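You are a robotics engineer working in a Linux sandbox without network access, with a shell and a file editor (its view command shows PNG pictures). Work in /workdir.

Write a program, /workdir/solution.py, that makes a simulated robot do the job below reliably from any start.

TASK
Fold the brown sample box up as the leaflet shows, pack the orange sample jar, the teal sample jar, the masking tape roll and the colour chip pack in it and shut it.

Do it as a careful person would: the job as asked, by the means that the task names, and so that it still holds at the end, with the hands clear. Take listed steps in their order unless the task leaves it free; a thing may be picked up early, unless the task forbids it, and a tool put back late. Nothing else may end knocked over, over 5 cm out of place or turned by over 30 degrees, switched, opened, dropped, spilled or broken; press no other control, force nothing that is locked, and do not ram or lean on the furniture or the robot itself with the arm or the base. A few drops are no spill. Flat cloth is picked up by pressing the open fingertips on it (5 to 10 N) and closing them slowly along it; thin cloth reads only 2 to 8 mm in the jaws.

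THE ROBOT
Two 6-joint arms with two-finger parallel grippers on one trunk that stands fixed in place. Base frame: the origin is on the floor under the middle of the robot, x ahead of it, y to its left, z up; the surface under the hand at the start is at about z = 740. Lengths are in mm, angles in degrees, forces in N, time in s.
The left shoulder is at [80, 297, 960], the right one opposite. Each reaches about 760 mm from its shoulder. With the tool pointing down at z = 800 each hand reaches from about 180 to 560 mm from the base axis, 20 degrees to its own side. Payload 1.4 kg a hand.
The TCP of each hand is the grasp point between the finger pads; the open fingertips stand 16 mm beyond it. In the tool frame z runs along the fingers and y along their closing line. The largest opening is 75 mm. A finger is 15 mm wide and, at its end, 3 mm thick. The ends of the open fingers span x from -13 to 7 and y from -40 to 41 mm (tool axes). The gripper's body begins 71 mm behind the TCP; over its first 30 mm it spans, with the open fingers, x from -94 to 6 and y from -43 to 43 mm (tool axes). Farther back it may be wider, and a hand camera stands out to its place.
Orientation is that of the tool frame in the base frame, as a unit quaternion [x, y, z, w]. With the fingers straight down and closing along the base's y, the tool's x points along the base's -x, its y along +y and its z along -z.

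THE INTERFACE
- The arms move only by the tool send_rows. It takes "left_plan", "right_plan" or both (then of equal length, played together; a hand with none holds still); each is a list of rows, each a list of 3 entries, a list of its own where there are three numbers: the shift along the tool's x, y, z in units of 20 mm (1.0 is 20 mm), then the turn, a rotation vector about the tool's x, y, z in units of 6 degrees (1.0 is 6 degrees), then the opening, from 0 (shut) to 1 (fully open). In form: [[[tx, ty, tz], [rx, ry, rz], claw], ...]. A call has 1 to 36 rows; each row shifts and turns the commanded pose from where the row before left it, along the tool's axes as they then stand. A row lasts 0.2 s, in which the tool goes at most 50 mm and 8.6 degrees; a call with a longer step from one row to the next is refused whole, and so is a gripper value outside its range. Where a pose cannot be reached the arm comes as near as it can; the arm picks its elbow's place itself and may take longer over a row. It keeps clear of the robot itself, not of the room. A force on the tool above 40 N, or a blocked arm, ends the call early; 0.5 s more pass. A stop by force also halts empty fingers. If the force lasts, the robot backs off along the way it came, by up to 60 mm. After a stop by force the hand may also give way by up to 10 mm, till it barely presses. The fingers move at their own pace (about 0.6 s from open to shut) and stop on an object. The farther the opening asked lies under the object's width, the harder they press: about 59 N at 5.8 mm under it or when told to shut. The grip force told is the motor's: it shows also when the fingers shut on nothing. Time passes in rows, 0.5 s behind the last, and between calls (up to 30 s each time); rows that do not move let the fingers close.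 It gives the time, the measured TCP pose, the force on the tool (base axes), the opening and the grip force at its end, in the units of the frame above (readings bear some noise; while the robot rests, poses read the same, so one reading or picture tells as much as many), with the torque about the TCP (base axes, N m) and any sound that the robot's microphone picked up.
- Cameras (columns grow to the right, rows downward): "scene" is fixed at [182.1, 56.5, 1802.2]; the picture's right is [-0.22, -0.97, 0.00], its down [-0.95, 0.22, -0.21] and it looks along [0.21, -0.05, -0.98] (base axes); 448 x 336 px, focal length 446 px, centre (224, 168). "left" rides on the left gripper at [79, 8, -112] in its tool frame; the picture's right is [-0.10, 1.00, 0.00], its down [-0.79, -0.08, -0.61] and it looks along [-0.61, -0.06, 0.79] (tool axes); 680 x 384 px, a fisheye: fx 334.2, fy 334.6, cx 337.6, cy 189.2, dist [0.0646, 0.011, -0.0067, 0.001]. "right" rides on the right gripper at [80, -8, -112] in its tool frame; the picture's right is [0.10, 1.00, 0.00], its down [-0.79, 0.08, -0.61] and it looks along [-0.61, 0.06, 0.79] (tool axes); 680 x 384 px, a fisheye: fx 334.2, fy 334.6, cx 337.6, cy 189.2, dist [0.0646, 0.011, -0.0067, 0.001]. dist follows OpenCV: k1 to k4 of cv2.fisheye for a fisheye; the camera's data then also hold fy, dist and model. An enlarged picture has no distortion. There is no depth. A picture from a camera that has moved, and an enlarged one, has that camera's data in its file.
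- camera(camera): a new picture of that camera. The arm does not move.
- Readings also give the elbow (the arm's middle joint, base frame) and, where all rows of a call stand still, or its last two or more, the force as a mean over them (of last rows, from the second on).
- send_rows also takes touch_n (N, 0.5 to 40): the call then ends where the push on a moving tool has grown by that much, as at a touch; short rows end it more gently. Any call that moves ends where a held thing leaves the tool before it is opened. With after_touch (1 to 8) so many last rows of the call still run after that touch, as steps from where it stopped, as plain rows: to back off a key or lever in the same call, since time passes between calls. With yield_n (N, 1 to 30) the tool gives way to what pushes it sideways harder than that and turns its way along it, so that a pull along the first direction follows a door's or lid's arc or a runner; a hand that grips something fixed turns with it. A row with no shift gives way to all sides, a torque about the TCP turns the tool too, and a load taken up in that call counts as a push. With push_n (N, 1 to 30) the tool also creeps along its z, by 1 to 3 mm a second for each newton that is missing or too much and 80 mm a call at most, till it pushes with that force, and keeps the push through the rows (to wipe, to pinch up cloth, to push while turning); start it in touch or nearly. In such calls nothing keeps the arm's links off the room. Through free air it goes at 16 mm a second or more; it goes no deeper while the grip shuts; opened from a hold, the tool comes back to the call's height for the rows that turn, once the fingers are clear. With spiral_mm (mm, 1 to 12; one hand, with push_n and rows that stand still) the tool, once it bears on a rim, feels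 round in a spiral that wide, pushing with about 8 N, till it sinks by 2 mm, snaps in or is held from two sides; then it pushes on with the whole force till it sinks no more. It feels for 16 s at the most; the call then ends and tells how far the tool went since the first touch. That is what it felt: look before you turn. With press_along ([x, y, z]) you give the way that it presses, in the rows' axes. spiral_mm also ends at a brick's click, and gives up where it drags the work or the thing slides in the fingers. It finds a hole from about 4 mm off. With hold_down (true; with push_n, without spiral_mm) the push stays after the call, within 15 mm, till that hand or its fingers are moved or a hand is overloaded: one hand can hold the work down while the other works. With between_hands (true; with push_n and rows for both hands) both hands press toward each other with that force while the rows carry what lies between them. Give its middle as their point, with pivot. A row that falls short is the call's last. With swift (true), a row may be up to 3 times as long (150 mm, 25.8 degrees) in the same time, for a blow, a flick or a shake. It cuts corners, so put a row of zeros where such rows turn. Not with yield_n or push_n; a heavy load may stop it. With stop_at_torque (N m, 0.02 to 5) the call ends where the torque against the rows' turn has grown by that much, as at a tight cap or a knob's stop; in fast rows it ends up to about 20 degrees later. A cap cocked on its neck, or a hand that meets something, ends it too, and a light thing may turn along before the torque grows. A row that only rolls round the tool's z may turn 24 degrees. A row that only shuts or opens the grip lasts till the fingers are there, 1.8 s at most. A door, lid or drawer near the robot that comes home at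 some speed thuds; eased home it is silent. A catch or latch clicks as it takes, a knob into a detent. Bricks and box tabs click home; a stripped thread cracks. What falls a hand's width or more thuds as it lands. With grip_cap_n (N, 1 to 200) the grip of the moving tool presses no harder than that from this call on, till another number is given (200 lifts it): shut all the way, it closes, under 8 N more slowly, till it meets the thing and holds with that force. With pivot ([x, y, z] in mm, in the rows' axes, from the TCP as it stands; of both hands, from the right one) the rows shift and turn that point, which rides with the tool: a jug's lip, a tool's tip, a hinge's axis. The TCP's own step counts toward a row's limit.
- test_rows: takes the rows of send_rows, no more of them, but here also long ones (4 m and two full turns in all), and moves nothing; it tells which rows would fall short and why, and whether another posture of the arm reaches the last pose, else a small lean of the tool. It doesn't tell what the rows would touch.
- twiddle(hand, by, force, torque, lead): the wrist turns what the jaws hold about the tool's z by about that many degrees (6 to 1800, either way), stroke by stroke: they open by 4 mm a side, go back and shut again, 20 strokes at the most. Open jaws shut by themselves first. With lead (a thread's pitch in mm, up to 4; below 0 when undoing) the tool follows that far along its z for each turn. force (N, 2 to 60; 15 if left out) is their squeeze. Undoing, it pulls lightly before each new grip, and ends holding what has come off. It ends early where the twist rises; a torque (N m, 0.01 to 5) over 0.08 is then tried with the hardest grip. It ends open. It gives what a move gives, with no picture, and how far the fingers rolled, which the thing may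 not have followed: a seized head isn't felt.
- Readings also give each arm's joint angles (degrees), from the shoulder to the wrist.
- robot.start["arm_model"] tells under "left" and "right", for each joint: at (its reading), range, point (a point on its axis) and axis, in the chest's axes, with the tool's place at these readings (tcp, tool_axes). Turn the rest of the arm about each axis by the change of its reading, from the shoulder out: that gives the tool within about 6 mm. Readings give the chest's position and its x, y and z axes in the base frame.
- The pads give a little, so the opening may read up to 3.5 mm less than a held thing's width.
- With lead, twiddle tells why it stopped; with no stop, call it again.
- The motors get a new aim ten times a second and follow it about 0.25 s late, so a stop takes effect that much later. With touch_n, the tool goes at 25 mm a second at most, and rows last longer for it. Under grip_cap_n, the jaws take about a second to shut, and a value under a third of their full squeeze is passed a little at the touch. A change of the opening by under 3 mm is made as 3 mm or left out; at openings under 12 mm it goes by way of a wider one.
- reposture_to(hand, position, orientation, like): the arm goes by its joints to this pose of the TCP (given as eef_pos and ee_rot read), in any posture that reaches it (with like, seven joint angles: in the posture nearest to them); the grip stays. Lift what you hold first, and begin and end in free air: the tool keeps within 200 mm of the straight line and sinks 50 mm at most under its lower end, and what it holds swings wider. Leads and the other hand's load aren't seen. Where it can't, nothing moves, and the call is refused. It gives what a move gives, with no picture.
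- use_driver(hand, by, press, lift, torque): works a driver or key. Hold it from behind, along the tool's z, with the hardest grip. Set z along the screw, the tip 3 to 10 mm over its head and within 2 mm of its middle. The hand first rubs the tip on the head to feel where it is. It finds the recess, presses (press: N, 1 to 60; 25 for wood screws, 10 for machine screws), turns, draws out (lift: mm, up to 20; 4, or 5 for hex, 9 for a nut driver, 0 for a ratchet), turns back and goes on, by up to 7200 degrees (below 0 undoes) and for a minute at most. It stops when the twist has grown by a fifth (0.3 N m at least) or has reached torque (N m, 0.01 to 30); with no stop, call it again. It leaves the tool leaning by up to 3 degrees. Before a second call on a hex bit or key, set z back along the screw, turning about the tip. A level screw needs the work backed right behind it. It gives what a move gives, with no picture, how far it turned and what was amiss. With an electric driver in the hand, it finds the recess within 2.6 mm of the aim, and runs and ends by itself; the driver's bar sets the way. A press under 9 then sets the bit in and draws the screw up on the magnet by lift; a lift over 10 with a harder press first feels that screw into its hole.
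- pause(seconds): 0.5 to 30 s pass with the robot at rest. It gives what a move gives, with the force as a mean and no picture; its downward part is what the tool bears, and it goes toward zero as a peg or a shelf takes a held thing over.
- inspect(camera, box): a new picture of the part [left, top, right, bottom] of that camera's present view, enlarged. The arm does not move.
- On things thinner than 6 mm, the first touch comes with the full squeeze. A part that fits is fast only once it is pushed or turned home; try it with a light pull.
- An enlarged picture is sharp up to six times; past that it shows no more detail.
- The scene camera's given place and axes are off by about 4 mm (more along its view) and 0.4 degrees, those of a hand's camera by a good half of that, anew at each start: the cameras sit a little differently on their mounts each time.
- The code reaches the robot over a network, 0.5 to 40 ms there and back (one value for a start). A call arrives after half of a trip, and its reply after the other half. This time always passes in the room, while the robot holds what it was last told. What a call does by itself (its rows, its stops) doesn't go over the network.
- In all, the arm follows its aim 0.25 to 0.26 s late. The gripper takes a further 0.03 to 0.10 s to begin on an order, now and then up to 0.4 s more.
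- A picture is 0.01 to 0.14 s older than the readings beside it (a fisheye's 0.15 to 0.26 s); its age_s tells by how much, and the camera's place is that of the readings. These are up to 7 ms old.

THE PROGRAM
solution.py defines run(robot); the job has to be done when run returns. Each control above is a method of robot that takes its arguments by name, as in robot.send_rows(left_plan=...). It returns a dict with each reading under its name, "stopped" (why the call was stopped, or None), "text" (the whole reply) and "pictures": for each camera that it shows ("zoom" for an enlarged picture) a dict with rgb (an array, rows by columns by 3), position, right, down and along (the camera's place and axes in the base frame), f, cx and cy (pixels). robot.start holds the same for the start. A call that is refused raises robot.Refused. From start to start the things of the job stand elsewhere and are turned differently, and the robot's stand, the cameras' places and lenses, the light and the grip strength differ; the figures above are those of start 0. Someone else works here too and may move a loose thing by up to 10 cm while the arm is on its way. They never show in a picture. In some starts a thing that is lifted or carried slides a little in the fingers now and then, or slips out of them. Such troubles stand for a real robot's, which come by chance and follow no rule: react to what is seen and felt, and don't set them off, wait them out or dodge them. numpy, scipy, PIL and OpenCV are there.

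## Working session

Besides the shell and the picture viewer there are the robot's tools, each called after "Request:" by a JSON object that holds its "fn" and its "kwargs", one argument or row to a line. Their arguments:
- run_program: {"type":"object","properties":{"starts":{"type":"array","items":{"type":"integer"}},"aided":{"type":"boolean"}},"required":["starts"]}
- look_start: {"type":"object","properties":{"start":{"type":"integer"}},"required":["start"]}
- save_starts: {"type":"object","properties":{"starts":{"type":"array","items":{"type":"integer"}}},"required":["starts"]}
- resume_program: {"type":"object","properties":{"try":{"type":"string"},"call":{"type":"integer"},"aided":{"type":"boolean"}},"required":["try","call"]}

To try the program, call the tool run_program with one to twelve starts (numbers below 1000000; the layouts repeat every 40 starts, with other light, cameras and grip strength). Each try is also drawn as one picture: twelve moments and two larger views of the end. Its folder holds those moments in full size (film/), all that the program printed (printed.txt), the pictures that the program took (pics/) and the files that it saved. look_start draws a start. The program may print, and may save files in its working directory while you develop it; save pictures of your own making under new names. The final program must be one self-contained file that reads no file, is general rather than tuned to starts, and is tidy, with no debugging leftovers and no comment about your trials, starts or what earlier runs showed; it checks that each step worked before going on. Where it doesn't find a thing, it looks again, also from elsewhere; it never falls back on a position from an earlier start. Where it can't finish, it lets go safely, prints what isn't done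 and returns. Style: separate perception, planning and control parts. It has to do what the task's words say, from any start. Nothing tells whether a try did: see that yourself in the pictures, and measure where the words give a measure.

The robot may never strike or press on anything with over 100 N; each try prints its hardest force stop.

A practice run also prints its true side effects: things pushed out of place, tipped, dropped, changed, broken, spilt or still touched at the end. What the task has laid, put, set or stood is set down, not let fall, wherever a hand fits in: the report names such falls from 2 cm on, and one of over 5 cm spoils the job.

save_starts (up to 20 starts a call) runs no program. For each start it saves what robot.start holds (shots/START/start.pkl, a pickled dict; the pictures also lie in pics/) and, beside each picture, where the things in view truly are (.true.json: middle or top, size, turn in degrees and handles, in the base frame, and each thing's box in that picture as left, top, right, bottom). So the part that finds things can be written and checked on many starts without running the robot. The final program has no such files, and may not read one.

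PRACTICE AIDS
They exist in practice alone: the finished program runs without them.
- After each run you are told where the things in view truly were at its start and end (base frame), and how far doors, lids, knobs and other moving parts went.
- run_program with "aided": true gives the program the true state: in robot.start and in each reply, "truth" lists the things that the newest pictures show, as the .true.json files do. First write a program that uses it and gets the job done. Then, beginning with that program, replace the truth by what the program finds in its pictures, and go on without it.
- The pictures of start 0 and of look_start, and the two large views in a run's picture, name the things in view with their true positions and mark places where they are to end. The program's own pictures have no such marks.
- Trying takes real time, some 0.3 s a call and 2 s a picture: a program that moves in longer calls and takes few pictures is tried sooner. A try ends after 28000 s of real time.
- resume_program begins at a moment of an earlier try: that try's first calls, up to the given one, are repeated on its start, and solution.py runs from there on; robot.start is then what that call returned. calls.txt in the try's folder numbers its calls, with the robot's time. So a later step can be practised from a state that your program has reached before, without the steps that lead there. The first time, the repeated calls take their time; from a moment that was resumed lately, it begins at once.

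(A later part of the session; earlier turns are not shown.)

```bash
cd /workdir && cat fin/c_vision.py
```

```text
# ---------------------------------------------------------------- perception

def ramp(x, low, high):
    return np.clip((x - low) / (high - low), 0, 1)


def blur(image, sigma):
    return cv2.GaussianBlur(image.astype(np.float32), (0, 0), sigma)


def sample(image, pixels):
    """Values at pixel positions; zero outside the picture."""
    return ndimage.map_coordinates(image, [pixels[..., 1], pixels[..., 0]], order=1)


class View:
    """A picture with its camera; `free` marks the pixels that the camera's own hand does not hide."""

    def __init__(self, picture):
        self.rgb = picture['rgb']
        self.T = pose(picture['position'], Rotation.from_matrix(
            np.column_stack([picture['right'], picture['down'], picture['along']])).as_matrix())
        self.f = np.array([picture['f'], picture.get('fy', picture['f'])])
        self.c = np.array([picture['cx'], picture['cy']]) - 0.5
        self.dist = picture.get('dist') if picture.get('model') == 'fisheye' else None
        self.free = np.pad(np.ones(np.array(self.rgb.shape[:2]) - 6, np.float32), 3)

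    @property
    def eye(self):
        return self.T[:3, 3]

    def project(self, points):
        p = apply(inv(self.T), points)
        if self.dist is None:
            return p[..., :2] / np.maximum(p[..., 2:], 1e-3) * self.f + self.c
        r = np.maximum(np.hypot(p[..., 0], p[..., 1]), 1e-9)
        t = np.minimum(np.arctan2(r, p[..., 2]), 1.6)
        return p[..., :2] * (t * self.stretch(t) / r)[..., None] * self.f + self.c

    def stretch(self, t):
        k, t2 = self.dist, t * t
        return 1 + t2 * (k[0] + t2 * (k[1] + t2 * (k[2] + t2 * k[3])))

    def rays(self, pixels):
        m = (np.asarray(pixels, float) - self.c) / self.f
        if self.dist is None:
            d = np.concatenate([m, np.ones_like(m[..., :1])], -1)
        else:
            t = r = np.maximum(np.hypot(m[..., 0], m[..., 1]), 1e-9)
            for _ in range(8):
                t = r / self.stretch(t)
            d = np.concatenate([m * (np.sin(t) / r)[..., None], np.cos(t)[..., None]], -1)
        return unit(d) @ self.T[:3, :3].T

    def on_plane(self, pixels, z):
        d = self.rays(pixels)
        return self.eye + d * ((z - self.eye[2]) / d[..., 2:])

    def hide_hand(self, T, width):
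        """Marks the fingers and the body of a hand as hidden."""
        profile = [(0, -6), (20, -23), (40, -40), (54, -58), (64, -78), (72, -98), (82, -98)]
        parts = [list(itertools.product((-96, 8), np.linspace(-50, 50, 5), (-64, -100)))]
        for side in (1, -1):
            parts.append([(x, side * (width / 2 + y), TIP - s) for s, back in profile
                          for x in (8, back) for y in (0, 3 + 0.33 * s)])
        mask = np.zeros(self.free.shape, np.uint8)
        for part in parts:
            cv2.fillConvexPoly(mask, cv2.convexHull(self.project(apply(T, part)).astype(np.int32)), 1)
        self.free[cv2.dilate(mask, np.ones((15, 15))) > 0] = 0

    def chroma(self):
        """Logarithms of red over green, of green over blue and of the brightness."""
        level = np.log(blur(self.rgb, 0.6) + 4)
        return level[..., 0] - level[..., 1], level[..., 1] - level[..., 2], level.mean(-1)


def outline_samples(spacing=5.0):
    """Points along all panels' outlines: panel, place, direction, outward normal, and whether flutes show."""
    rows = []
    for index, (_, _, _, outline) in enumerate(PANELS.values()):
        corners = np.c_[outline, np.zeros(len(outline))]
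        for a, b in zip(corners, np.roll(corners, -1, 0)):
            count, along = int(np.linalg.norm(b - a) / spacing), unit(b - a)
            outward = np.cross(along, Z)
            for s in (np.arange(count) + 0.5) / max(count, 1):
                point = a + s * (b - a)
                joined = any(cv2.pointPolygonTest(np.float32(other[3]), (point + 0.7 * outward)[:2].tolist(), False) > 0
                             for other in PANELS.values())
                rows.append((index, point, along, outward, abs(along[1]) > 0.6 and not joined))
    return [np.array(column) for column in zip(*rows)]


SAMPLES = outline_samples()
CARRIES = np.array([[hinge in lineage(name) for hinge in HINGES] for name in PANELS])


def first_hit(poses, eye, points):
    """Where each ray from the eye meets the card, as a share of the way to its point (inf: nowhere)."""
    nearest = np.full(len(points), np.inf)
    for name, (normals, offsets) in PLANES.items():
        P = poses[name]
        turned = normals @ P[:3, :3].T
        rate = turned @ (points - eye).T
        share = (offsets - turned @ (eye - P[:3, 3]))[:, None] / np.where(abs(rate) < 1e-9, 1e-9, rate)
        enter, leave = np.where(rate < 0, share, 0).max(0), np.where(rate >= 0, share, np.inf).min(0)
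        nearest = np.where(enter < leave, np.minimum(nearest, enter), nearest)
    return nearest


class Marks:
    """What a picture should show of a box: its outline, and cut edges with their dark flutes."""

    def __init__(self, view, box, every=1):
        poses = box.poses()
        panel, point, along, outward, fluted = (column[::every] for column in SAMPLES)
        P = np.array(list(poses.values()))[panel]
        turn = lambda vectors: np.einsum('nij,nj->ni', P[:, :3, :3], vectors)
        point, along, outward, up = turn(point) + P[:, :3, 3], turn(along), turn(outward), P[:, :3, 2]
        seen = sample(view.free, view.project(point)) > 0.9
        sight = unit(view.eye - point)
        facing, above = (sight * outward).sum(1), (sight * up).sum(1)
        face = np.where(facing > 0, -np.sign(above), np.sign(above))[:, None] * up
        rim, away = point + CARD / 2 * face, outward + face
        outline = np.flatnonzero(seen)
        for distance in (0.4, 3.0):
            outline = outline[np.isinf(first_hit(poses, view.eye, rim[outline] + distance * away[outline]))]
        flutes = np.flatnonzero(seen & fluted & (facing > 0.4))
        flutes = flutes[first_hit(poses, view.eye, point[flutes] + 0.4 * outward[flutes]) > 1]
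        index = np.r_[outline, flutes]
        self.panel, self.fluted = panel[index], np.arange(len(index)) >= len(outline)
        self.point = np.r_[rim[outline], point[flutes]]
        self.pixel = view.project(self.point)
        across = unit(view.project(self.point + along[index]) - self.pixel) @ [[0, 1], [-1, 0]]
        outside = view.project(self.point + 0.4 * away[index]) - self.pixel
        self.normal = across * np.sign((across * outside).sum(1))[:, None]
        self.view, self.poses = view, poses

    def jacobian(self):
        """Pixels that each mark moves across itself for each mm and degree of the box's numbers."""
        pull = np.stack([((self.view.project(self.point + 0.1 * axis) - self.pixel) * self.normal).sum(1) * 10
                         for axis in (X, Y, Z)], 1)
        moment, B = np.cross(self.point, pull), self.poses['base']
        swing = lambda point, axis: (moment @ axis - pull @ np.cross(axis, point)) * np.pi / 180
        columns = list((pull @ B[:3, :3]).T) + [swing(B[:3, 3], axis) for axis in B[:3, :3].T]
        for name, carried in zip(HINGES, CARRIES[self.panel].T):
            _, point, axis, _ = PANELS[name]
            columns.append(carried * swing(apply(self.poses[name], [*point, 0]), self.poses[name][:3, :3] @ axis))
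        return np.array(columns).T


def foreknowledge(loose, level=True):
    """What is known of the box's pose and creases before a picture, as an information matrix."""
    spread = [20, 20] + ([1.2, 0.3, 0.3] if level else [20, 8, 8]) + [8]
    return np.diag(np.array(spread + [12 if name in loose else 1 for name in HINGES], float) ** -2)


class Sight:
    """Fits the model of the box to one picture."""

    def __init__(self, view):
        self.view = view
        red, yellow, light = view.chroma()
        brown = (red > 0.1) & (red < 0.42) & (yellow > 0.12) & (yellow < 0.55) & (light > 4.2)
        usual = (np.median(red[brown]), np.median(yellow[brown])) if brown.sum() > 200 else (0.24, 0.31)
        red, yellow = red - usual[0], yellow - usual[1]
        self.card = (ramp(red, -0.2, -0.04) * ramp(yellow - 1.5 * np.maximum(red, 0), 0.55, 0.3)).astype(np.float32)
        filled = cv2.morphologyEx(light, cv2.MORPH_CLOSE, np.ones((7, 7)))
        self.holes = ramp(filled - light, 0.12, 0.6) * ramp(blur(self.card, 0.8), 0.3, 0.6)
        self.blurred = {}

    def response(self, marks, pixels, scale):
        """How well pixels (marks by alternatives) show their marks, from 0 to 1."""
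        if scale not in self.blurred:
            sigma = max(scale, 1.2)
            self.blurred[scale] = blur(self.card, 0.6 * scale), blur(self.holes, sigma) * (1.5 + 1.2 * sigma)
        card, holes = self.blurred[scale]
        step = 1.3 * scale * marks.normal[:, None]
        outline = sample(card, pixels - step) - sample(card, pixels + step)
        return np.where(marks.fluted[:, None], np.tanh(sample(holes, pixels)), outline)

    def merit(self, marks, pixels, scale):
        shown = sample(self.view.free, pixels) > 0.9
        return ((self.response(marks, pixels, scale) - 0.3) * shown).sum(0)

    def seek_place(self, box, reach, turn, scale):
        """The best place on the table within a reach and a turn of the present one."""
        marks = Marks(self.view, box, every=2)
        spacing = scale * np.linalg.norm(self.view.eye - box.at(0, 0)) / self.view.f[0]
        steps = lambda limit, step: np.linspace(-limit, limit, 2 * int(limit / step + 1) + 1)
        shifts = np.array(list(itertools.product(steps(reach, spacing), steps(reach, spacing), [0])))
        middle, found = marks.point.mean(0) if len(marks.point) else box.at(0, 0), []
        for angle in steps(turn, 0.35 * spacing):
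            D = about(middle, Z, angle)
            merit = self.merit(marks, self.view.project(apply(D, marks.point)[:, None] + shifts), scale)
            merit -= 0.5 * (np.linalg.norm(shifts, axis=1) / reach + abs(angle) / turn)
            found.append((merit.max(), angle, pose(shifts[merit.argmax()]) @ D))
        return box.changed(max(found, key=lambda entry: entry[:2])[2] @ box.B)

    def seek_angle(self, box, name, low, high):
        """The best angle of one crease."""
        def merit(angle):
            marks = Marks(self.view, box.changed(**{name: angle}), every=2)
            return self.merit(marks, marks.pixel[:, None], 3)[0] - 0.01 * abs(angle - box.angles[name])
        step = 1.5 if name in ('back', 'lid') else 4
        return box.changed(**{name: max(np.arange(low, high + step, step), key=merit)})

    def locate(self, box, loose, ranges, wide):
        """Finds the box near where it is expected; `ranges` gives creases that may be anywhere between two angles."""
        if wide:
            box = self.seek_place(box, 120, 30, 12)
        box = self.seek_place(box, 18, 6, 5)
        for name, (low, high) in ranges.items():
            box = self.seek_angle(box, name, low, high)
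        return self.refine(box, loose)

    def locate_flat(self, box, wide):
        """Finds the flat blank when the camera's height and tilt are in doubt too."""
        if wide:
            box = self.seek_place(box, 120, 20, 14)
        return self.refine(self.seek_place(box, 25, 6, 7), level=False, radii=(24, 16, 10, 6, 4, 3, 2))

    def refine(self, box, loose=(), level=True, radii=(8, 5, 3, 2)):
        """Least squares on the marks."""
        prior = foreknowledge(loose, level)
        total = np.zeros(len(prior))
        for radius in radii:
            marks = Marks(self.view, box)
            offsets = np.arange(-radius, radius + 0.1, 0.25)
            pixels = marks.pixel[:, None] + offsets[:, None] * marks.normal[:, None]
            response = self.response(marks, pixels, 1) * (sample(self.view.free, pixels) > 0.9)
            best = (response * (1 - 0.3 * (offsets / radius) ** 2)).argmax(1)
            near = np.maximum(response - 0.7 * response[np.arange(len(best)), best, None], 0)
            near *= abs(offsets - offsets[best, None]) < 2.1
            miss = (near * offsets).sum(1) / np.maximum(near.sum(1), 1e-9)
            trust = ramp(response.max(1), 0.25, 0.6) * np.where(marks.fluted, 0.6, 1)
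            J, change = marks.jacobian(), np.zeros(len(prior))
            for _ in range(6):
                weight = trust / (1 + ((miss - J @ change) / (0.3 + 0.2 * radius)) ** 2)
                information = J.T @ (J * weight[:, None]) + prior
                change = np.linalg.solve(information, J.T @ (weight * miss) - prior @ total)
            total += change
            box = Box(box.B @ nudge(change), {name: box.angles[name] + turn for name, turn in zip(HINGES, change[6:])})
        found = (trust > 0.2) & (abs(miss - J @ change) < 1.3)
        return Fit(box, np.linalg.inv(information), marks.panel, found)


class Fit:
    """A box as fitted to a picture."""

    def __init__(self, box, covariance, panels, found):
        self.box, self.covariance, self.panels, self.found = box, covariance, panels, found

    def share(self, name=None):
        """Share of the marks that were found: of all, or of those that a crease carries."""
        chosen = CARRIES[self.panels, HINGES.index(name)] if name else np.ones(len(self.found), bool)
        return self.found[chosen].sum() / (chosen.sum() + 2)

    def spread(self, name):
        index = 6 + HINGES.index(name)
        return np.sqrt(self.covariance[index, index])

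    @property
    def firm(self):
        deviation = np.sqrt(np.diag(self.covariance))
        return self.share() > 0.55 and deviation[:2].max() < 1.5 and deviation[5] < 0.7


GRID = 5.0
MAP_X, MAP_Y = np.arange(50, 900, GRID), np.arange(-800, 600, GRID)


def top_map(view, image, z=TABLE):
    """An image of a view laid out on a level plane, rows along x and columns along y."""
    points = np.stack(np.broadcast_arrays(MAP_X[:, None], MAP_Y, z), -1)
    return sample(image * view.free, view.project(points))


def find_blank(view):
    """The flat blank's likeliest places in a picture of the whole table, best first."""
    card = 2 * top_map(view, Sight(view).card).astype(np.float32) - 0.7
    found = []
    for turn in range(-70, 71, 2):
        shape = np.zeros((161, 161), np.uint8)
        for panel in PANELS.values():
            corners = np.array(panel[3]) @ rot(Z, turn)[:2, :2].T / GRID + 80
            cv2.fillConvexPoly(shape, np.round(corners[:, ::-1] * 16).astype(np.int32), 1, shift=4)
        template = 3.0 * shape - 2.0 * cv2.dilate(shape, np.ones((9, 9)))
        merit = cv2.filter2D(card, -1, template, borderType=cv2.BORDER_CONSTANT)
        i, j = np.unravel_index(merit.argmax(), merit.shape)
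        found.append((merit[i, j] / shape.sum(), MAP_X[i], MAP_Y[j], turn))
    return [Box(box_pose(*entry[1:])) for entry in sorted(found, reverse=True)]


def largest_patch(mask):
    labels, count = ndimage.label(mask)
    return labels == 1 + np.argmax(np.bincount(labels.ravel(), minlength=2)[1:]) if count else mask


class Table:
    """The free part of the table: bounded by its front edge, the right edge of the mat, and the tray."""

    def __init__(self, views):
        green = blue = False
        for view in views:
            red, yellow, light = view.chroma()
            steep = np.hypot(MAP_X[:, None] - view.eye[0], MAP_Y - view.eye[1]) < 2.2 * (view.eye[2] - TABLE)
            green |= steep & (top_map(view, (red < -0.22) & (yellow > 0.08) & (yellow < 0.5) & (light > 3.3)) > 0.5)
            blue |= steep & (top_map(view, (red < -0.22) & (yellow < -0.25) & (light > 3.0), TABLE + 8) > 0.5)
        green, blue = (ndimage.binary_opening(mask, np.ones((3, 3))) for mask in (green, blue))
        rows, columns = np.flatnonzero(green.sum(1) * GRID > 70), np.flatnonzero(green.sum(0) * GRID > 70)
        i, j = np.nonzero(largest_patch(ndimage.binary_closing(blue, np.ones((5, 5)))))
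        if min(len(rows), len(columns)) * GRID < 200 or len(i) * GRID ** 2 < 12000:
            raise Failure('the mat or the tray was not found')
        self.edge, self.right = MAP_X[rows[0]] - 30, MAP_Y[columns[0]]
        self.tray = cv2.boxPoints(cv2.minAreaRect(np.float32(np.c_[MAP_X[i], MAP_Y[j]]))).astype(float)

    def from_tray(self, points):
        normals, offsets = panel_planes(self.tray)
        return (points[..., :2] @ normals[:4, :2].T - offsets[:4]).max(-1)


class Calibration:
    """Joint offsets and camera mount of one arm, from its pictures of the blank on the level table."""

    def __init__(self, hand, mount):
        self.hand, self.given, self.mount = hand, mount, mount
        self.numbers, self.samples, self.places = np.zeros(12), [], []

    @property
    def offset(self):
        return self.numbers[:6]

    def correct(self, picture, width):
        """The view of a picture from where the camera truly was."""
        view = View(picture)
        view.q = joints(self.hand, view.T @ inv(self.given))
        T = chain(self.hand, view.q + self.offset)
        view.T = T @ self.mount
        view.hide_hand(T, width)
        return view

    def begin(self, box, doubt):
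        """The pictures that follow show the blank at one place, known so far to within some mm."""
        self.places.append((np.array(box.place), doubt * np.array([1, 1, 0.2])))

    def add(self, view, fit):
        """Takes in a picture and gives the place of the blank."""
        B = fit.box.B
        _, points, directions = linkage(self.hand, view.q + self.offset)
        play = 0.2 * np.c_[np.cross(directions, B[:3, 3] - points) @ B[:3, :3] * np.pi / 180, directions @ B[:3, :3]]
        covariance = fit.covariance[:6, :6] + play.T @ play + np.diag([0.3] * 3 + [0.1] * 3) ** 2
        self.samples.append((view.q, inv(view.T) @ B, np.linalg.inv(np.linalg.cholesky(covariance)), len(self.places) - 1))
        guess, doubt = (np.array(column) for column in zip(*self.places))

        def misses(x):
            places, mount = x[12:].reshape(-1, 3), self.given @ nudge(x[6:12])
            rows = [x[:12] / np.repeat([3, 2, 0.3], [6, 3, 3]), ((places - guess) / doubt).ravel()]
            for q, seen, weight, index in self.samples:
                E = inv(box_pose(*places[index])) @ chain(self.hand, q + x[:6]) @ mount @ seen
                rows.append(weight @ np.r_[E[:3, 3], rotvec(E[:3, :3])])
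            return np.concatenate(rows)

        x = least_squares(misses, np.r_[self.numbers, guess.ravel()], loss='soft_l1', f_scale=2, ftol=1e-4).x
        self.numbers, self.mount = x[:12], self.given @ nudge(x[6:12])
        return Box(box_pose(*x[-3:]))
```

```bash
cd /workdir && cat fin/d_control.py fin/f_job.py
```

```text
# ---------------------------------------------------------------- control

STIFFNESS = np.array([80, 80, 80, 20, 10, 10.0])
FRICTION = np.array([0.2, 1.0, 0.65, 0.55, 0.55, 0.7])
STRAIGHT = 17.0


class Stopped(Failure):
    """An arm met something that it should not have."""


class Step:
    """A true tool pose, a jaw opening and the wrench that the tool is to exert there."""

    def __init__(self, T, jaws=None, force=(0, 0, 0), at=None, moment=(0, 0, 0), dwell=0):
        lever = np.zeros(3) if at is None else at - T[:3, 3]
        self.T, self.jaws, self.dwell = T, jaws, dwell
        self.wrench = np.r_[force, np.cross(lever, force) + moment]


class Move:
    """Steps made in one go. Then, in this order, the arm may settle, work its jaws and wait."""

    def __init__(self, *steps, stride=25, turn=5, lead=1.0, settle=0, jaws=None, grip=200, wait=0):
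        self.steps = [step if isinstance(step, Step) else Step(step) for step in steps]
        self.stride, self.turn, self.lead = stride, turn, lead
        self.settle, self.jaws, self.grip, self.wait = settle, jaws, grip, wait


class Arm:
    """Turns true tool poses into rows for one soft arm: its aim leads the goal by the joints' give and friction."""

    def __init__(self, hand, start):
        self.hand = hand
        self.update(start)
        self.calibration = Calibration(hand, inv(self.read) @ View(start['pictures'][hand]).T)
        self.view = self.calibration.correct(start['pictures'][hand], OPEN)
        self.jaws, self.adrift = min(self.width, OPEN), False
        self.resync()

    def update(self, reply):
        get = lambda key: reply[f'{self.hand}_{key}']
        self.read = pose(get('eef_pos'), Rotation.from_quat(get('ee_rot')).as_matrix())
        self.width, self.posture = get('width'), list(get('joint angles'))

    def resync(self):
        self.aim, self.goal, self.trim = self.read, Step(self.at), np.zeros(6)

    @property
    def at(self):
        return chain(self.hand, joints(self.hand, self.read) + self.calibration.offset)

    def room(self, T):
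        return room(self.hand, T, self.calibration.offset)

    def command(self, q, wrench):
        q = q - self.calibration.offset + self.trim + np.degrees(joint_torques(self.hand, q, wrench) / STIFFNESS)
        q[2] = max(q[2], STRAIGHT)
        return chain(self.hand, np.clip(q, *LIMITS.T))

    def aims(self, move):
        aims, last = [], joints(self.hand, self.goal.T)
        for step in move.steps:
            self.jaws = self.jaws if step.jaws is None else float(np.clip(step.jaws, 0, OPEN))
            far, angle = gap(self.goal.T, step.T)
            push = np.linalg.norm(step.wrench[:3] - self.goal.wrench[:3])
            count = int(np.ceil(max(far / move.stride, angle / move.turn, push / 5, 0.1)))
            for s in np.arange(1, count + 1) / count:
                q = joints(self.hand, blend(self.goal.T, step.T, s))
                self.trim = np.clip(self.trim + 2 * (q - last), -move.lead * FRICTION, move.lead * FRICTION)
                aims.append((self.command(q, (1 - s) * self.goal.wrench + s * step.wrench), self.jaws))
                last = q
            aims += aims[-1:] * step.dwell
            self.goal = step
        return aims

    def correction(self):
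        """Aims that overcome the friction which keeps the joints short of the goal."""
        q = joints(self.hand, self.goal.T)
        error = q - joints(self.hand, self.at)
        held = joints(self.hand, self.aim) - joints(self.hand, self.read)
        way = np.sign(error)
        self.trim = np.where(abs(error) > 0.08, way * np.maximum(0.85 * FRICTION, way * held), 0.5 * held)
        return [(self.command(q, self.goal.wrench), self.jaws)] * 2

    def rows(self, aims):
        """Up to a call's worth of rows, each with its aim and the number of aims reached by then."""
        rows, last = [], self.aim
        for index, (T, jaws) in enumerate(aims):
            far, angle = gap(last, T)
            count, first = int(np.ceil(max(far / 48, angle / 8.3, 0.1))), last
            for s in np.arange(1, count + 1) / count:
                aim = blend(first, T, s)
                D, last = inv(last) @ aim, aim
                row = [(D[:3, 3] / 20).tolist(), (rotvec(D[:3, :3]) / 6).tolist(), jaws / OPEN]
                rows.append((row, aim, index + int(s == 1)))
        return rows[:36]


class Rig:
    """Both arms, the cameras and the microphone."""

    def __init__(self, robot):
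        self.robot, self.clicks = robot, 0
        self.arms = {hand: Arm(hand, robot.start) for hand in SIDE}

    def call(self, control, **arguments):
        try:
            reply = getattr(self.robot, control)(**arguments)
        except self.robot.Refused as refusal:
            for arm in self.arms.values():
                arm.goal = Step(arm.at)
            raise Stopped(f'{control} was refused: {refusal}')
        if 'left_eef_pos' in reply:
            for arm in self.arms.values():
                arm.update(reply)
        self.clicks += sum(line.count('click') for line in reply['text'].split('\n') if line.startswith('heard'))
        return reply

    def send(self, arm, aims, **options):
        """Plays aims. A stop takes both arms' aims back to where they are; a change in the grip is no reason to end."""
        while aims:
            rows, targets, done = zip(*arm.rows(aims))
            reply = self.call('send_rows', **{arm.hand + '_plan': list(rows)}, **options)
            if 'held thing left' in (reply['stopped'] or ''):
                other = next(other for other in self.arms.values() if other is not arm)
                pressing, other.aim, arm.aim = other.aim, other.read, arm.read
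                if other.goal.wrench.any():
                    self.send(other, [(pressing, other.jaws)])
                row = re.search(r'stopped in row (\d+)', reply['text'])
                aims = aims[min(done[int(row[1]) - 1 if row else -1], len(aims) - 1):]
            elif reply['stopped']:
                for each in self.arms.values():
                    each.resync()
                raise Stopped(f"the {arm.hand} arm was stopped: {reply['stopped']}")
            else:
                arm.adrift |= 'out of reach' in reply['text'] or 'would meet' in reply['text']
                arm.aim, aims = targets[-1], aims[done[-1]:]

    def perform(self, hand, *moves):
        arm = self.arms[hand]
        for move in moves:
            self.send(arm, arm.aims(move))
            for _ in range(4 if move.settle else 0):
                if gap(arm.at, arm.goal.T)[0] > move.settle:
                    self.send(arm, arm.correction())
            if move.jaws is not None:
                arm.jaws = float(move.jaws)
                self.send(arm, [(arm.aim, arm.jaws)], grip_cap_n=move.grip)
            if move.wait:
                self.call('pause', seconds=move.wait)

    def anchor(self, hand):
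        """In free air: gives the arm a known aim again after it fell short of one."""
        arm = self.arms[hand]
        if arm.adrift:
            T = arm.read
            self.call('reposture_to', hand=hand, position=T[:3, 3].tolist(), like=arm.posture,
                      orientation=Rotation.from_matrix(T[:3, :3]).as_quat().tolist())
            arm.resync()
            arm.aim, arm.adrift = T, False

    def picture(self, camera):
        return self.call('camera', camera=camera)['pictures'][camera]

    def look(self, hand):
        arm = self.arms[hand]
        return arm.calibration.correct(self.picture(hand), arm.width)


# ---------------------------------------------------------------- the job

EARS = ('near front ear', 'far front ear', 'near back ear', 'far back ear')
ROUGH_TURNS = ((0, 0, 0), (55, 0, 20), (-55, 0, -20), (0, -25, 0), (0, 20, 0))
FINE_TURNS = ((0, 0, 35), (0, 0, -35), (90, 0, -30), (-90, 0, 30), (90, 15, 20), (-90, 15, -20), (20, -20, 0))


class Job:
    def __init__(self, robot):
        self.rig = Rig(robot)
        self.arms = self.rig.arms
        self.scene = View(robot.start['pictures']['scene'])
        self.box = self.table = None

    # ------------------------------------------------------------ moving and looking

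    def other(self, hand):
        return self.arms['left' if hand == 'right' else 'right']

    def go(self, hand, T, jaws=OPEN, settle=0):
        self.rig.perform(hand, route(self.arms[hand], self.box, T, jaws, settle))
        self.rig.anchor(hand)

    def park(self, hand):
        if gap(self.arms[hand].goal.T, PARK[hand])[0] > 30:
            self.go(hand, PARK[hand])

    def withdraw(self, hand):
        """Stops pressing, lets go and backs away."""
        arm = self.arms[hand]
        T = arm.at
        self.rig.perform(hand, Move(T, lead=0, jaws=min(arm.width + 20, OPEN)),
                         Move(eased(hand, pose(30 * Z) @ T @ pose(-40 * Z)), stride=15))

    def best(self, plans):
        return max(plans, key=lambda plan: plan.rating(self.arms[plan.hand].calibration.offset))

    def act(self, planner, *arguments):
        """Carries out the best of a planner's plans; false if the arm was stopped on the way."""
        plan = self.best(planner(self.box, *arguments))
        if plan.room(self.arms[plan.hand].calibration.offset) < -2:
            raise Failure(f'the {plan.hand} arm cannot reach the box where it lies')
        try:
            self.go(plan.hand, plan.steps[0].T, plan.steps[0].jaws, settle=2)
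            self.rig.perform(plan.hand, *plan.moves)
        except Stopped:
            self.withdraw(plan.hand)
            return False
        return True

    def observe(self, hand, *loose, **ranges):
        """Measures the box's place and its loose creases, from elsewhere if the first picture does not tell."""
        arm, used = self.arms[hand], []
        loose = list(dict.fromkeys([*ranges, *loose]))
        for attempt in range(4):
            if attempt == 2 and not self.other(hand).goal.wrench.any():
                self.overlook()
            looks = plan_looks(arm, self.box, self.other(hand), loose)
            looks = [T for T in looks if all(gap(T, U)[1] > 35 for U in used)] or looks
            if not looks:
                break
            used.append(looks[0])
            self.go(hand, looks[0])
            sight = Sight(self.rig.look(hand))
            fit = sight.locate(self.box, loose, ranges, False)
            if fit.share() < 0.7:
                fit = max(fit, sight.locate(self.box, loose, ranges, True), key=lambda fit: fit.found.sum())
            if fit.firm:
                angles = {name: fit.box.angles[name] for name in loose if fit.spread(name) < 4}
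                self.box = self.box.changed(box_pose(*fit.box.place), **angles)
                if all(fit.spread(name) < 2.5 and fit.share(name) > 0.4 for name in ranges):
                    return
        raise Failure('the box could not be made out')

    def overlook(self):
        """Finds the box anew with the scene camera."""
        for hand in SIDE:
            self.park(hand)
        self.scene = View(self.rig.picture('scene'))
        sight = Sight(self.scene)
        self.box = sight.seek_place(sight.seek_place(self.box, 200, 50, 4), 15, 5, 1.5)

    def calibrate(self, hand, turns, doubt):
        """Looks at the flat blank with the wrist turned in several ways."""
        arm, views = self.arms[hand], []
        calibration = arm.calibration
        calibration.begin(self.box, doubt)
        for turn in turns:
            known = len(calibration.samples)
            for T in plan_looks(arm, self.box, self.other(hand), turns=[turn], heights=(95, 130) if known > 1 else (160,))[:1]:
                self.go(hand, T)
                views.append(self.rig.look(hand))
                sight = Sight(views[-1])
                fit = sight.locate_flat(self.box, known < 2)
                if fit.share() < 0.6:
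                    fit = sight.locate_flat(self.box, known >= 2)
                if fit.share() > 0.6:
                    if known > 2 and gap(fit.box.B, self.box.B)[0] > 20:
                        calibration.begin(fit.box, 20)
                    self.box = calibration.add(views[-1], fit)
                    arm.goal = Step(arm.at)
        for view in views:
            view.T = chain(hand, view.q + calibration.offset) @ calibration.mount
        return views

    def make_room(self, forecast):
        """Slides the box to where the arms can do all that a forecast lists."""
        for _ in range(4):
            B, gain, _ = choose_place(self.box, self.table, [list(plans) for plans in forecast(self.box)], self.arms)
            if gain < 3:
                return
            self.act(plan_drag, B)
            self.box = self.box.changed(B)
            self.observe('right')

    # ------------------------------------------------------------ the steps

    def survey(self):
        self.box = find_blank(self.scene)[0]
        self.park('left')
        views = self.calibrate('right', ROUGH_TURNS, 12)
        if len(self.arms['right'].calibration.samples) < 3:
            for hand in SIDE:
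                self.park(hand)
            self.box = find_blank(View(self.rig.picture('scene')))[0]
            views += self.calibrate('right', ROUGH_TURNS, 12)
        self.park('right')
        self.table = Table(views + [self.scene, View(self.rig.picture('scene'))])
        self.make_room(forecast_walls)
        self.calibrate('right', FINE_TURNS, 5)
        self.park('right')
        self.calibrate('left', ROUGH_TURNS + FINE_TURNS[:4], 2)
        self.park('left')
        if min(len(arm.calibration.samples) for arm in self.arms.values()) < 4:
            raise Failure('the blank could not be made out')
        self.observe('right')

    def stand(self, name, least, held):
        """Folds a panel that lies on the table until it rests at an angle."""
        for _ in range(7):
            angle = self.box.angles[name]
            if angle >= least:
                return
            if angle < 12:
                self.act(plan_crease, name)
                expected = 18
            elif angle < 45:
                self.act(plan_stand, name, held)
                expected = rest_angle(held) - 5
            else:
                self.act(plan_overfold, name, held)
                expected, held = rest_angle(held), held + 4
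            self.box = self.box.changed(**{name: expected})
            self.observe('right', *branch(name), **{name: (-4, 112)})
        raise Failure(f'the {name} panel would not stay up')

    def fold_sides(self):
        for side in ('far', 'near'):
            self.stand(side, 86, 148)

    def fold_ears(self):
        for _ in range(4):
            if self.box.angles['inner'] < 12:
                self.act(plan_crease, 'inner')
                self.box = self.box.changed(inner=19)
                self.observe('right', inner=(-4, 48))
        for ear in EARS:
            held = 146
            for _ in range(4):
                if self.box.angles[ear] < 80:
                    self.act(plan_ear, ear, held)
                    self.box, held = self.box.changed(**{ear: rest_angle(held)}), held + 3
                    self.observe('right', *branch(PANELS[ear][0]), **{ear: (-44, 120)})
            if self.box.angles[ear] < 75:
                raise Failure(f'the {ear} would not stay in')

    def raise_front(self):
        self.act(plan_pin)
        self.observe('left')
        for _ in range(3):
            self.act(plan_raise_front)
            self.box = self.box.changed(front=49)
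            self.observe('left', 'inner', *EARS[:2], front=(-4, 100))
            if self.box.angles['front'] > 35:
                return
        raise Failure('the front wall would not stay up')

    def lock_front(self):
        if self.best(plan_roll_over(self.box)).rating(self.arms['left'].calibration.offset) < 5:
            self.withdraw('right')
            self.park('left')
            self.make_room(forecast_front)
            self.act(plan_pin)
            self.observe('left')
        clicks = self.rig.clicks
        self.act(plan_roll_over)
        self.box = self.box.changed(front=90, top=72, inner=104)
        self.observe('left', 'front', 'top', 'inner')
        for _ in range(3):
            if self.rig.clicks < clicks + 2:
                self.act(plan_lock)
        if self.rig.clicks < clicks + 2:
            raise Failure('the front wall did not lock')
        self.box = self.box.changed(front=90, top=80, inner=100, near=90, far=90, **dict.fromkeys(EARS[:2], 90))
        self.withdraw('right')
        self.park('left')
        self.observe('right')

    def fold_wings(self):
        self.make_room(forecast_wings)
        for wing in ('far wing', 'near wing'):
            self.stand(wing, 85, 149)

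    def fold_flap(self):
        self.stand('flap', 48, 100)

    def steps(self):
        return [(self.survey, 'finding the blank'), (self.fold_sides, 'folding the sides up'),
                (self.fold_ears, 'folding the ears in'), (self.raise_front, 'raising the front wall'),
                (self.lock_front, 'locking the front wall'), (self.fold_wings, 'folding the wings'),
                (self.fold_flap, 'folding the tuck flap')]

    def let_go(self):
        for hand, arm in self.arms.items():
            try:
                if arm.at[2, 3] < TABLE + 100 or arm.goal.wrench.any():
                    self.withdraw(hand)
                self.park(hand)
            except Stopped:
                pass


def run(robot):
    job = Job(robot)
    steps = job.steps()
    for index, (step, _) in enumerate(steps):
        try:
            step()
        except Failure as failure:
            print(f'Stopped because {failure}. Not done: ' + ', '.join(name for _, name in steps[index:]) + '.')
            break
    job.let_go()
```

```bash
cd /workdir && cat fin/e_planning.py
```

```text
# ---------------------------------------------------------------- planning: the hand's way through the room

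PARK = {'left': pose([270, 450, 1000], rot(Y, -15) @ DOWN), 'right': pose([250, -520, 1020], rot(Y, -15) @ DOWN)}


def hand_shape():
    """Points on one finger, with y from its pad, and on the hand's body and camera."""
    finger = [(x, y, TIP - s) for s in range(8, 81, 8) for y in (0, min(3 + 0.3 * s, 24))
              for x in np.linspace(np.interp(s, (0, 20, 40, 54, 64, 70), (-6, -23, -40, -58, -78, -98)), 7, 3 + s // 10)]
    block = lambda *spans: list(itertools.product(*(np.linspace(a, b, int((b - a) / 18) + 2) for a, b in spans)))
    body = block((-96, 6), (-43, 43), (-88, -66)) + block((-73, -15), (-29, 29), (-200, -100))
    return np.array(finger), np.array(body + block((72, 100), (-20, 20), (-138, -107)))


FINGER, BODY = hand_shape()


def hand_points(T, width):
    finger = FINGER + [0, width / 2, 0]
    return apply(T, np.r_[finger, finger * [1, -1, 1], BODY])


def outward(hand, point):
    """Level direction from an arm's shoulder to a point."""
    return unit([point[0] - 60, point[1] - 300 * SIDE[hand], 0])


def leant(hand, T, lean):
    """The pose with its fingers pointing farther away from the shoulder, their tips kept."""
    tip = apply(T, [0, 0, TIP])
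    return about(tip, np.cross(outward(hand, tip), Z), lean) @ T


def eased(hand, T):
    """The pose, leant as far as reaching it takes."""
    return next((leant(hand, T, lean) for lean in range(0, 50, 2) if solve_arm(hand, leant(hand, T, lean))[1] > 2), T)


def route(arm, box, T, jaws, settle):
    """A move through free air to a pose, high enough to pass the box."""
    hand, A = arm.hand, arm.goal.T
    for clear in (90, 140, 190, 240, 290):
        up, over = (eased(hand, pose([*P[:2, 3], max(P[2, 3], TABLE + TIP + clear)], P[:3, :3])) for P in (A, T))
        first, last = joints(hand, up), joints(hand, over)
        across = []
        for s in np.linspace(0, 1, int(abs(last - first).max() / 8) + 3)[1:]:
            across.append(chain(hand, (1 - s) * first + s * last))
            across[-1][2, 3] = max(across[-1][2, 3], (1 - s) * up[2, 3] + s * over[2, 3])
        if box.clearance(np.array([hand_points(P, OPEN) for P in across])) > 12:
            break
    steps = [Step(up, dwell=int(up[2, 3] > A[2, 3] + 5))] + [Step(P, jaws) for P in across]
    steps[-1].dwell = 1
    return Move(*steps, Step(eased(hand, T), dwell=1), stride=35, turn=8, settle=settle)


class Plan:
    """Moves of one hand that begin in free air; `touches` are the panels that it is meant to meet."""

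    def __init__(self, hand, box, moves, touches=(), cost=0.0):
        self.hand, self.moves, self.cost = hand, moves, cost
        self.steps = [step for move in moves for step in move.steps]
        self.poses = np.array([step.T for step in self.steps])
        self.box, self.touches = box, touches

    def shortfall(self):
        """How much nearer than is safe the hand comes to other panels."""
        points, width = [], OPEN
        for move in self.moves:
            for step in move.steps:
                width = width if step.jaws is None else step.jaws
                points.append(hand_points(step.T, width))
            width = width if move.jaws is None else move.jaws
        return max(0, 3 - self.box.clearance(np.array(points), self.touches))

    def room(self, offset, shifts=np.eye(4)):
        """Room that the arm has along the plan, also if the box stood shifted."""
        poses = shifts[..., None, :, :] @ self.poses
        aims = poses + np.array([pose(2.5 * step.wrench[:3]) - np.eye(4) for step in self.steps])
        return np.minimum(room(self.hand, poses, offset), (body_clearance(aims) - 8) / 2).min(-1)

    def rating(self, offset, shifts=np.eye(4)):
        free = self.room(offset, shifts)
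        return np.where(free > 0, np.minimum(free, 12), 3 * free - 20) - self.cost - 2 * self.shortfall


def plan_looks(arm, box, other, loose=(), turns=None, heights=(95, 160)):
    """Poses from which a hand's camera measures the box well, best first."""
    hand, view, prior = arm.hand, copy.copy(arm.view), foreknowledge(loose, level=turns is None)
    poses = box.poses()
    middle = lambda name: apply(poses[name], [*np.mean(PANELS[name][3], 0), 0])
    targets = [middle('base'), middle('back')] + [middle(name) for name in loose[:1]] + [middle('front')]
    weights = np.array([1, 1, 1, 3, 3, 3] + [0.5 * (name in loose) for name in HINGES])

    def aimed(target, height, yaw, pitch, roll, lean):
        R = rot(Z, bearing(*outward(hand, target)[:2])) @ rot(Y, -lean) @ rot(Z, yaw) @ DOWN @ rot(X, roll) @ rot(Y, pitch)
        ray, eye = R @ [-sin(27), 0, cos(27)], R @ (arm.calibration.mount[:3, 3] - TIP * Z)
        return tip_pose(target - eye + ray * (TABLE + height + eye[2] - target[2]) / min(ray[2], -0.3), R)

    found = []
    for target, height, turn in itertools.product(
            targets, heights, turns or itertools.product((-90, -45, 0, 45, 90), (-20, 0, 22), (0,))):
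        T = next((T for T in (aimed(target, height, *turn, lean) for lean in (0, 12, 24, 36, -12)) if arm.room(T) > 6), None)
        if T is None or box.clearance(hand_points(T, OPEN)) < 25 or gap(T, other.goal.T)[0] < 260:
            continue
        view.T = T @ arm.calibration.mount
        J = Marks(view, box, every=2).jacobian()
        doubt = np.sqrt(weights @ np.diag(np.linalg.inv(1.4 * J.T @ J + prior)))
        found.append((doubt + 0.001 * abs(joints(hand, T) - joints(hand, arm.goal.T)).max(), T))
    return [T for _, T in sorted(found, key=lambda entry: entry[0])]


def choose_place(box, table, tasks, arms):
    """Where on the table the box should lie so that each task has a plan within reach, and how well that goes."""
    places = [box.place] + list(itertools.product(np.arange(300, 500, 10), np.arange(-340, -40, 10), np.arange(-30, 31, 5)))
    shifts = np.array([box_pose(*place) for place in places]) @ inv(box.B)
    moved = lambda points: points @ shifts[:, :3, :3].swapaxes(1, 2) + shifts[:, None, :3, 3]
    corners, base = box.corners(), moved(box.corners()[:4])
    low = corners[corners[:, 2] < TABLE + 45]
    rim = moved(np.r_[low, (low + np.roll(low, 1, 0)) / 2, box.at(0, 140)[None]])
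    trespass = np.max([table.edge + 3 - base[..., 0].min(1), rim[..., 0].max(1) - table.edge - 380,
                       table.right + 10 - moved(corners)[..., 1].min(1), 28 - table.from_tray(rim).min(1)], 0)
    keep = np.r_[0, np.flatnonzero(trespass <= max(0, trespass[1:].min()))]
    rating = np.min([np.max([plan.rating(arms[plan.hand].calibration.offset, shifts[keep]) for plan in plans], 0)
                     for plans in tasks], 0) - 0.5 * np.maximum(trespass[keep], 0)
    away = abs(np.array(places)[keep] - box.place) @ [0.01, 0.01, 0.03]
    best = np.argmax(rating - away)
    return box_pose(*places[keep[best]]), rating[best] - rating[0], rating[best]


def plan_drag(box, B):
    """Both fingertips press on the base and slide the box over the table."""
    shift, press = B @ inv(box.B), 14
    for spot, yaw, lean in itertools.product(((0, 0), (-25, -25), (-25, 25)), (0, 90, 180, -90), (0, 20)):
        point = box.at(*spot, CARD / 2)
        R = box.B[:3, :3] @ rot(Z, yaw) @ DOWN
        R = max((R @ rot(Y, way * lean) for way in (1, -1)), key=lambda R: R[:, 2] @ outward('right', point))
        first = tip_pose(point, R)
        last, end = shift @ first, apply(shift, point)
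        slide = np.r_[end - point, 30 * np.radians(bearing(*shift[:2, 0]))]
        slide *= 0.62 * press / (np.linalg.norm(slide) + 3)
        pushed = lambda T, at, dwell=0: Step(T, None, slide[:3] - press * Z, at, 30 * slide[3] * Z, dwell)
        yield Plan('right', box, [
            Move(Step(pose(65 * Z) @ first, 60)),
            Move(pose(4 * Z) @ first, settle=2),
            Move(Step(first, None, -press * Z, point), lead=0),
            Move(pushed(first, point), pushed(last, end, 2), stride=12, turn=3),
            Move(Step(last, None, -press * Z, end), last, pose(65 * Z) @ last)], ['base'], cost=lean / 5)


# ---------------------------------------------------------------- planning: folds

class Section:
    """Finger poses in a cut across a level crease: a runs inward from it, roll leans the hand inward."""

    def __init__(self, box, name, along, camera, pitch=0):
        self.c, self.k = box.crease(name, along)
        self.n = np.cross(self.k, Z)
        _, point, axis, outline = PANELS[name]
        self.length = ((np.array(outline) - point) @ np.cross(Z, axis)[:2]).max()
        self.R = rot(self.n, pitch) @ axes(-Z, camera * self.k)
        self.inner = np.sign(self.R[:, 1] @ self.n)

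    def spot(self, a, z=0.0):
        return self.c + a * self.n + (CARD / 2 + z) * Z

    def hand(self, tip, roll, width):
        """The pose with the inner fingertip at a point; for the outer one, give a negative width."""
        return tip_pose(tip, rot(self.k, roll) @ self.R, self.inner * width / 2)

    def stand(self, a, roll, width, z=0.0):
        return self.hand(self.spot(a, z), roll, width)

    def on_panel(self, angle, radius, off=0.0):
        return self.c + rot(self.k, angle) @ (off * Z - radius * self.n)

    def edge(self, angle):
        return self.length * cos(angle), self.length * sin(angle)


def sections(box, name):
    """The cuts at which the right hand may take a panel, each with its cost."""
    along = -238 if 'wing' in name else 0 if name in ('near', 'far') else -15
    for camera, pitch in itertools.product((1, -1), (0, 10, -10)):
        yield Section(box, name, along, camera, pitch), abs(pitch) / 2


def pinch(cut, angle, roll, press, moment):
    """One fingertip sits in the crease, the other takes the panel's edge, and the hand rolls inward."""
    lean = -2.5
    reach, height = cut.edge(angle)
    wide, width = min(OPEN, reach + 15), cut.edge(angle - lean)[0] - 4.5
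    at = cut.spot(-8 if angle < 4 else 3)
    return width, [
        Move(Step(cut.stand(7, lean, wide, height + 12), wide)),
        Move(cut.stand(7, lean, wide, 3), stride=12, settle=1.2),
        Move(Step(cut.stand(7, lean, wide), None, -20 * Z, at, dwell=1), lead=0),
        Move(Step(cut.stand(-2.5, lean, width + 2), None, -20 * Z + 2 * cut.n, at), lead=0, jaws=width),
        Move(*(Step(cut.stand(-2.5, r, width + 2), width - 3.2 * (angle < 8 and r > 12), -press * Z + 3 * cut.n,
                    cut.spot(-2.5), cut.k * moment * min(1, r / 23)) for r in np.linspace(0, roll, 7)[1:]), turn=4, lead=0.7)]


def plan_crease(box, name):
    """Gives a flat panel its first bend."""
    for (cut, cost), roll in itertools.product(sections(box, name), (41, 35)):
        width, moves = pinch(cut, box.angles[name], roll, 20, 350)
        moves[-1].wait = 4
        moves.append(Move(Step(cut.stand(-2.5, 0.7 * roll, width + 16), width + 16, -5 * Z, cut.spot(-2.5), dwell=2),
                          cut.stand(5.5, 0.5 * roll, width + 24, 12), Step(cut.stand(7, 0, OPEN, 50), OPEN), turn=4))
        yield Plan('right', box, moves, branch(name) + lineage(name)[1:2], cost + (41 - roll))


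def plan_stand(box, name, held):
    """Closes a pinch on a bent panel into a clamp, and holds it over toward an angle."""
    angle, moment = box.angles[name], 300
    for (cut, cost), last in itertools.product(sections(box, name), {held - 90, min(held - 90, 42), min(held - 90, 28)}):
        roll = min(25, last)
        width, moves = pinch(cut, angle, roll, 16, moment)
        depth = cut.edge(angle + 2.5)[1]
        steps = [Step(cut.stand(-2.5, roll, width + 2), width, -4 * Z, cut.spot(-2.5), cut.k * moment)]
        for w in (35, 22, 12, 3):
            turned = roll + bearing(w, depth) + np.degrees(np.arcsin(CARD / np.hypot(w, depth)))
            radius = cut.length - np.sqrt(w * w + depth * depth - CARD ** 2)
            steps.append(Step(cut.hand(cut.on_panel(turned, radius, CARD / 2), roll, w), 0, -3 * Z, cut.c, cut.k * moment))
        steps[-1].dwell = 3
        clamp = lambda r, out=0: cut.hand(cut.on_panel(90 + r, radius + out), r, 0)
        rest = max(rest_angle(90 + last) - 90, -8)
        moves += [Move(*steps, stride=30),
                  Move(*(Step(clamp(r), 0, -4 * Z, cut.c, cut.k * moment) for r in np.linspace(roll, last, 4)[1:]), wait=10),
                  Move(*(Step(clamp(r), 0, -2 * Z, cut.c) for r in np.linspace(last, rest, 5)[1:]), jaws=50),
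                  Move(clamp(rest, 45))]
        yield Plan('right', box, moves, branch(name) + lineage(name)[1:2], cost + 4 * (last < held - 90) + (held - 90 - last) / 10)


def plan_overfold(box, name, held):
    """One fingertip pins the parent while the other pushes the standing panel over toward it."""
    roll, press = 30, 24
    for cut, cost in sections(box, name):
        a = min(56, cut.length + 8, 70 - cut.edge(box.angles[name])[0])
        pin, radius = cut.spot(a), a * sin(roll) / sin(135 - roll)

        def touch(angle):
            d = cut.on_panel(angle, radius, -CARD / 2) - pin
            return bearing(-d @ cut.n, d[2]), np.linalg.norm(d)

        last = touch(135)[1] - 3
        moves = [
            Move(Step(cut.stand(a, 3, OPEN, cut.length + 8), OPEN)),
            Move(cut.stand(a, 3, OPEN, 3), stride=15, settle=1.5),
            Move(Step(cut.stand(a, 3, OPEN), None, -press * Z, pin), lead=0),
            Move(*(Step(cut.stand(a, r, OPEN), None, -press * Z + 7 * r / roll * cut.n, pin, cut.k * 4 * r)
                   for r in np.linspace(3, roll, 4)[1:]), turn=4, lead=0.7),
            Move(*(Step(cut.stand(a, roll, w - 2), w, -press * Z + 9 * cut.n, pin, cut.k * 150)
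                   for w in np.linspace(OPEN, last, int((OPEN - last) / 3.5) + 1)[1:]))]
        for r, w in (touch(angle) for angle in np.linspace(135, held, 3)[1:]):
            moves.append(Move(Step(cut.stand(a, r, w), w - 3, -(press + 4) * Z + 9 * cut.n, cut.spot(radius + 5), dwell=2), turn=2))
        moves[-1].wait = 10
        moves.append(Move(*(Step(cut.stand(a, r, w), w, -press * Z, pin) for r, w in ((30, 40), (30, 50), (25, 62), (20, OPEN))),
                          Step(cut.stand(a, 5, OPEN), OPEN, -10 * Z, pin), cut.stand(a, 3, OPEN, 5), cut.stand(a, 3, OPEN, 70)))
        yield Plan('right', box, moves, branch(name) + lineage(name)[1:2], cost)


def grasp_pose(box, name, point, camera, lean=0):
    """Hand that comes down the face of a standing panel to take it between the pads."""
    P = box.poses()[name]
    normal = P[:3, 2]
    return tip_pose(apply(P, [*point, 0]), axes(-Z + normal * normal[2], camera * np.cross(Z, normal)) @ rot(Y, lean))


def plan_ear(box, name, held):
    """Clamps an ear from above and twists it round its crease, then sets its side upright again."""
    side, start, press = PANELS[name][0], box.angles[name], 7
    su, sv = np.sign(np.mean(PANELS[name][3], 0))
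    c, k = box.crease(name)
    middle = box.at(su * 85, sv * 30)
    for camera, lean, ahead in itertools.product((1, -1), (0, 12, -12), (0, 10, 20)):
        T = grasp_pose(box, name, (su * 124, sv * 120), camera, lean)
        if T[:3, 0] @ (T[:3, 3] - c) > 0:
            T = grasp_pose(box, name, (su * 124, sv * 130), camera, lean)
        turned = lambda angle, tilt=min(box.angles[side], 87): box.carried(name, T, **{name: angle, side: tilt})
        first, rest = start + ahead, rest_angle(held)
        yield Plan('right', box, [
            Move(Step(turned(first, box.angles[side]) @ pose([0, 0, -40]), 36 + ahead)),
            Move(turned(first, box.angles[side]), settle=1, jaws=0),
            Move(*(Step(turned(a), 0, -press * Z, middle, k * 90 * (a > first)) for a in np.linspace(first, held, 18)),
                 turn=8, wait=10),
            Move(*(Step(turned(a), 0, -press * Z * (a > rest + 5), middle) for a in np.linspace(held, rest, 6)[1:]), turn=8),
            Move(Step(turned(rest, 95), 0, -5 * Z, dwell=2), jaws=36),
            Move(turned(rest, 92) @ pose([0, 0, -45]))], [name, side], abs(lean) / 4 + ahead / 8)


def plan_pin(box):
    """The shut right hand presses the base to the table."""
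    spot = box.at(-20, -58, CARD / 2)
    for lean in (0, 12):
        R = box.B[:3, :3] @ rot(X, 10) @ rot(Y, -lean) @ DOWN
        yield Plan('right', box, [
            Move(Step(tip_pose(spot + 65 * Z, R), 0)),
            Move(tip_pose(spot + 3 * Z, R), settle=1.5),
            Move(Step(tip_pose(spot, R), 0, -25 * Z, spot), lead=0)], ['base'], lean / 4)


def plan_raise_front(box):
    """The left hand's lower finger slips under the tongue and swings it up about the front crease."""
    for pitch in (10, 0, 20):
        cut = Section(box, 'front', 0, -1, pitch)

        def under(a, z, inward=0, up=0):
            return Step(cut.hand(cut.spot(a, z), -45, -45), 45, inward * cut.n + up * Z, cut.spot(a, z))

        def arc(angle, force=4.5):
            radius = np.interp(angle, (5, 40), (96, 88))
            return under(-radius * cos(angle), radius * sin(angle), force * sin(angle) + cos(angle), force * cos(angle))

        yield Plan('left', box, [
            Move(under(-122, 40)),
            Move(under(-122, 3), settle=1.5),
            Move(under(-97, 3, 1), stride=10),
            Move(*map(arc, (8, 16, 25, 35, 45, 55, 65, 75, 85, 95, 103)), stride=12, wait=8),
            Move(arc(85, 0), arc(70, 0), arc(55, 0), under(-95, 85), under(-115, 95), stride=15)],
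            branch('front'), abs(pitch - 10) / 5)


def front_cuts(box):
    for along, pitch in ((0, 25), (0, 20), (-15, 30), (-25, 35)):
        yield Section(box, 'front', along, -1, pitch), abs(pitch - 25) / 3


def astride(cut, a, z, roll, width, inward=0, up=0, thick=0):
    """A step of the left hand over the front wall, given by its inner fingertip."""
    return Step(cut.hand(cut.spot(a, z), roll, max(width, thick)), width, inward * cut.n + up * Z, cut.spot(a, z))


def plan_roll_over(box):
    """The outer finger stands the front wall up while the inner one rolls the top and the inner wall over the ears."""
    path = [(14, 64, -36, 34, 9, -12), (19, 56, -20, 27, 5, -18), (24, 48, -8, 27, 2, -17), (26, 40, -3, 27, 2, -15),
            (25, 30, 0, 27, 0, -12), (18, 22, 0, 20, 0, -8), (10, 20, 0, 12, 0, -6)]
    for cut, cost in front_cuts(box):
        moves = [Move(astride(cut, -85, 120, -45, 40)), Move(astride(cut, -70, 55, -45, 40), settle=1.5),
                 Move(astride(cut, -43, 55, -45, 40, 1), astride(cut, -8, 64, -45, 40, 4), astride(cut, 4, 68, -45, 40, 9, -5),
                      stride=8, turn=4)]
        moves += [Move(astride(cut, *point), stride=8, turn=4) for point in path]
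        moves += [Move(astride(cut, 9, 20, 0, 12), jaws=26), Move(astride(cut, 17, 26, 0, 26), astride(cut, 17, 75, 0, 26))]
        yield Plan('left', box, moves, branch('front') + ['base', 'near front ear', 'far front ear'], cost)


def plan_lock(box):
    """Squeezes the doubled wall and pushes it down until its tabs click into the base."""
    for cut, cost in front_cuts(box):
        moves = [Move(astride(cut, 24, 75, 0, 40)), Move(astride(cut, 24, 26, 0, 40), settle=1),
                 Move(astride(cut, 17, 26, 0, 26), jaws=0, grip=16)]
        moves += [Move(astride(cut, 8.5, 22, 0, 0, 0, -force, 9), lead=0) for force in (10, 20, 30)]
        moves += [Move(astride(cut, 8.5, 18, 0, 0, thick=9), lead=0, jaws=26), Move(astride(cut, 17, 26, 0, 26), astride(cut, 17, 75, 0, 26))]
        yield Plan('left', box, moves, branch('front') + ['base', 'near front ear', 'far front ear'], cost)


# ---------------------------------------------------------------- planning: what the arms will have to reach

def forecast_walls(box):
    up = box.changed(near=89, far=89)
    return [plan_crease(box, 'near'), plan_crease(box, 'far'), plan_stand(box.changed(far=18), 'far', 148),
            plan_overfold(up.changed(near=78), 'near', 148), plan_crease(up, 'inner'), plan_raise_front(up),
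            *(plan_ear(up, ear, 146) for ear in EARS)]


def forecast_front(box):
    return [plan_pin(box), plan_roll_over(box)]


def forecast_wings(box):
    up = box.changed(**{'near wing': 88, 'far wing': 88})
    return [plan_crease(box, 'near wing'), plan_crease(box, 'far wing'),
            plan_stand(box.changed(**{'far wing': 18}), 'far wing', 149),
            plan_overfold(up.changed(**{'near wing': 78}), 'near wing', 149),
            plan_crease(up, 'flap'), plan_stand(up.changed(flap=18), 'flap', 100)]
```

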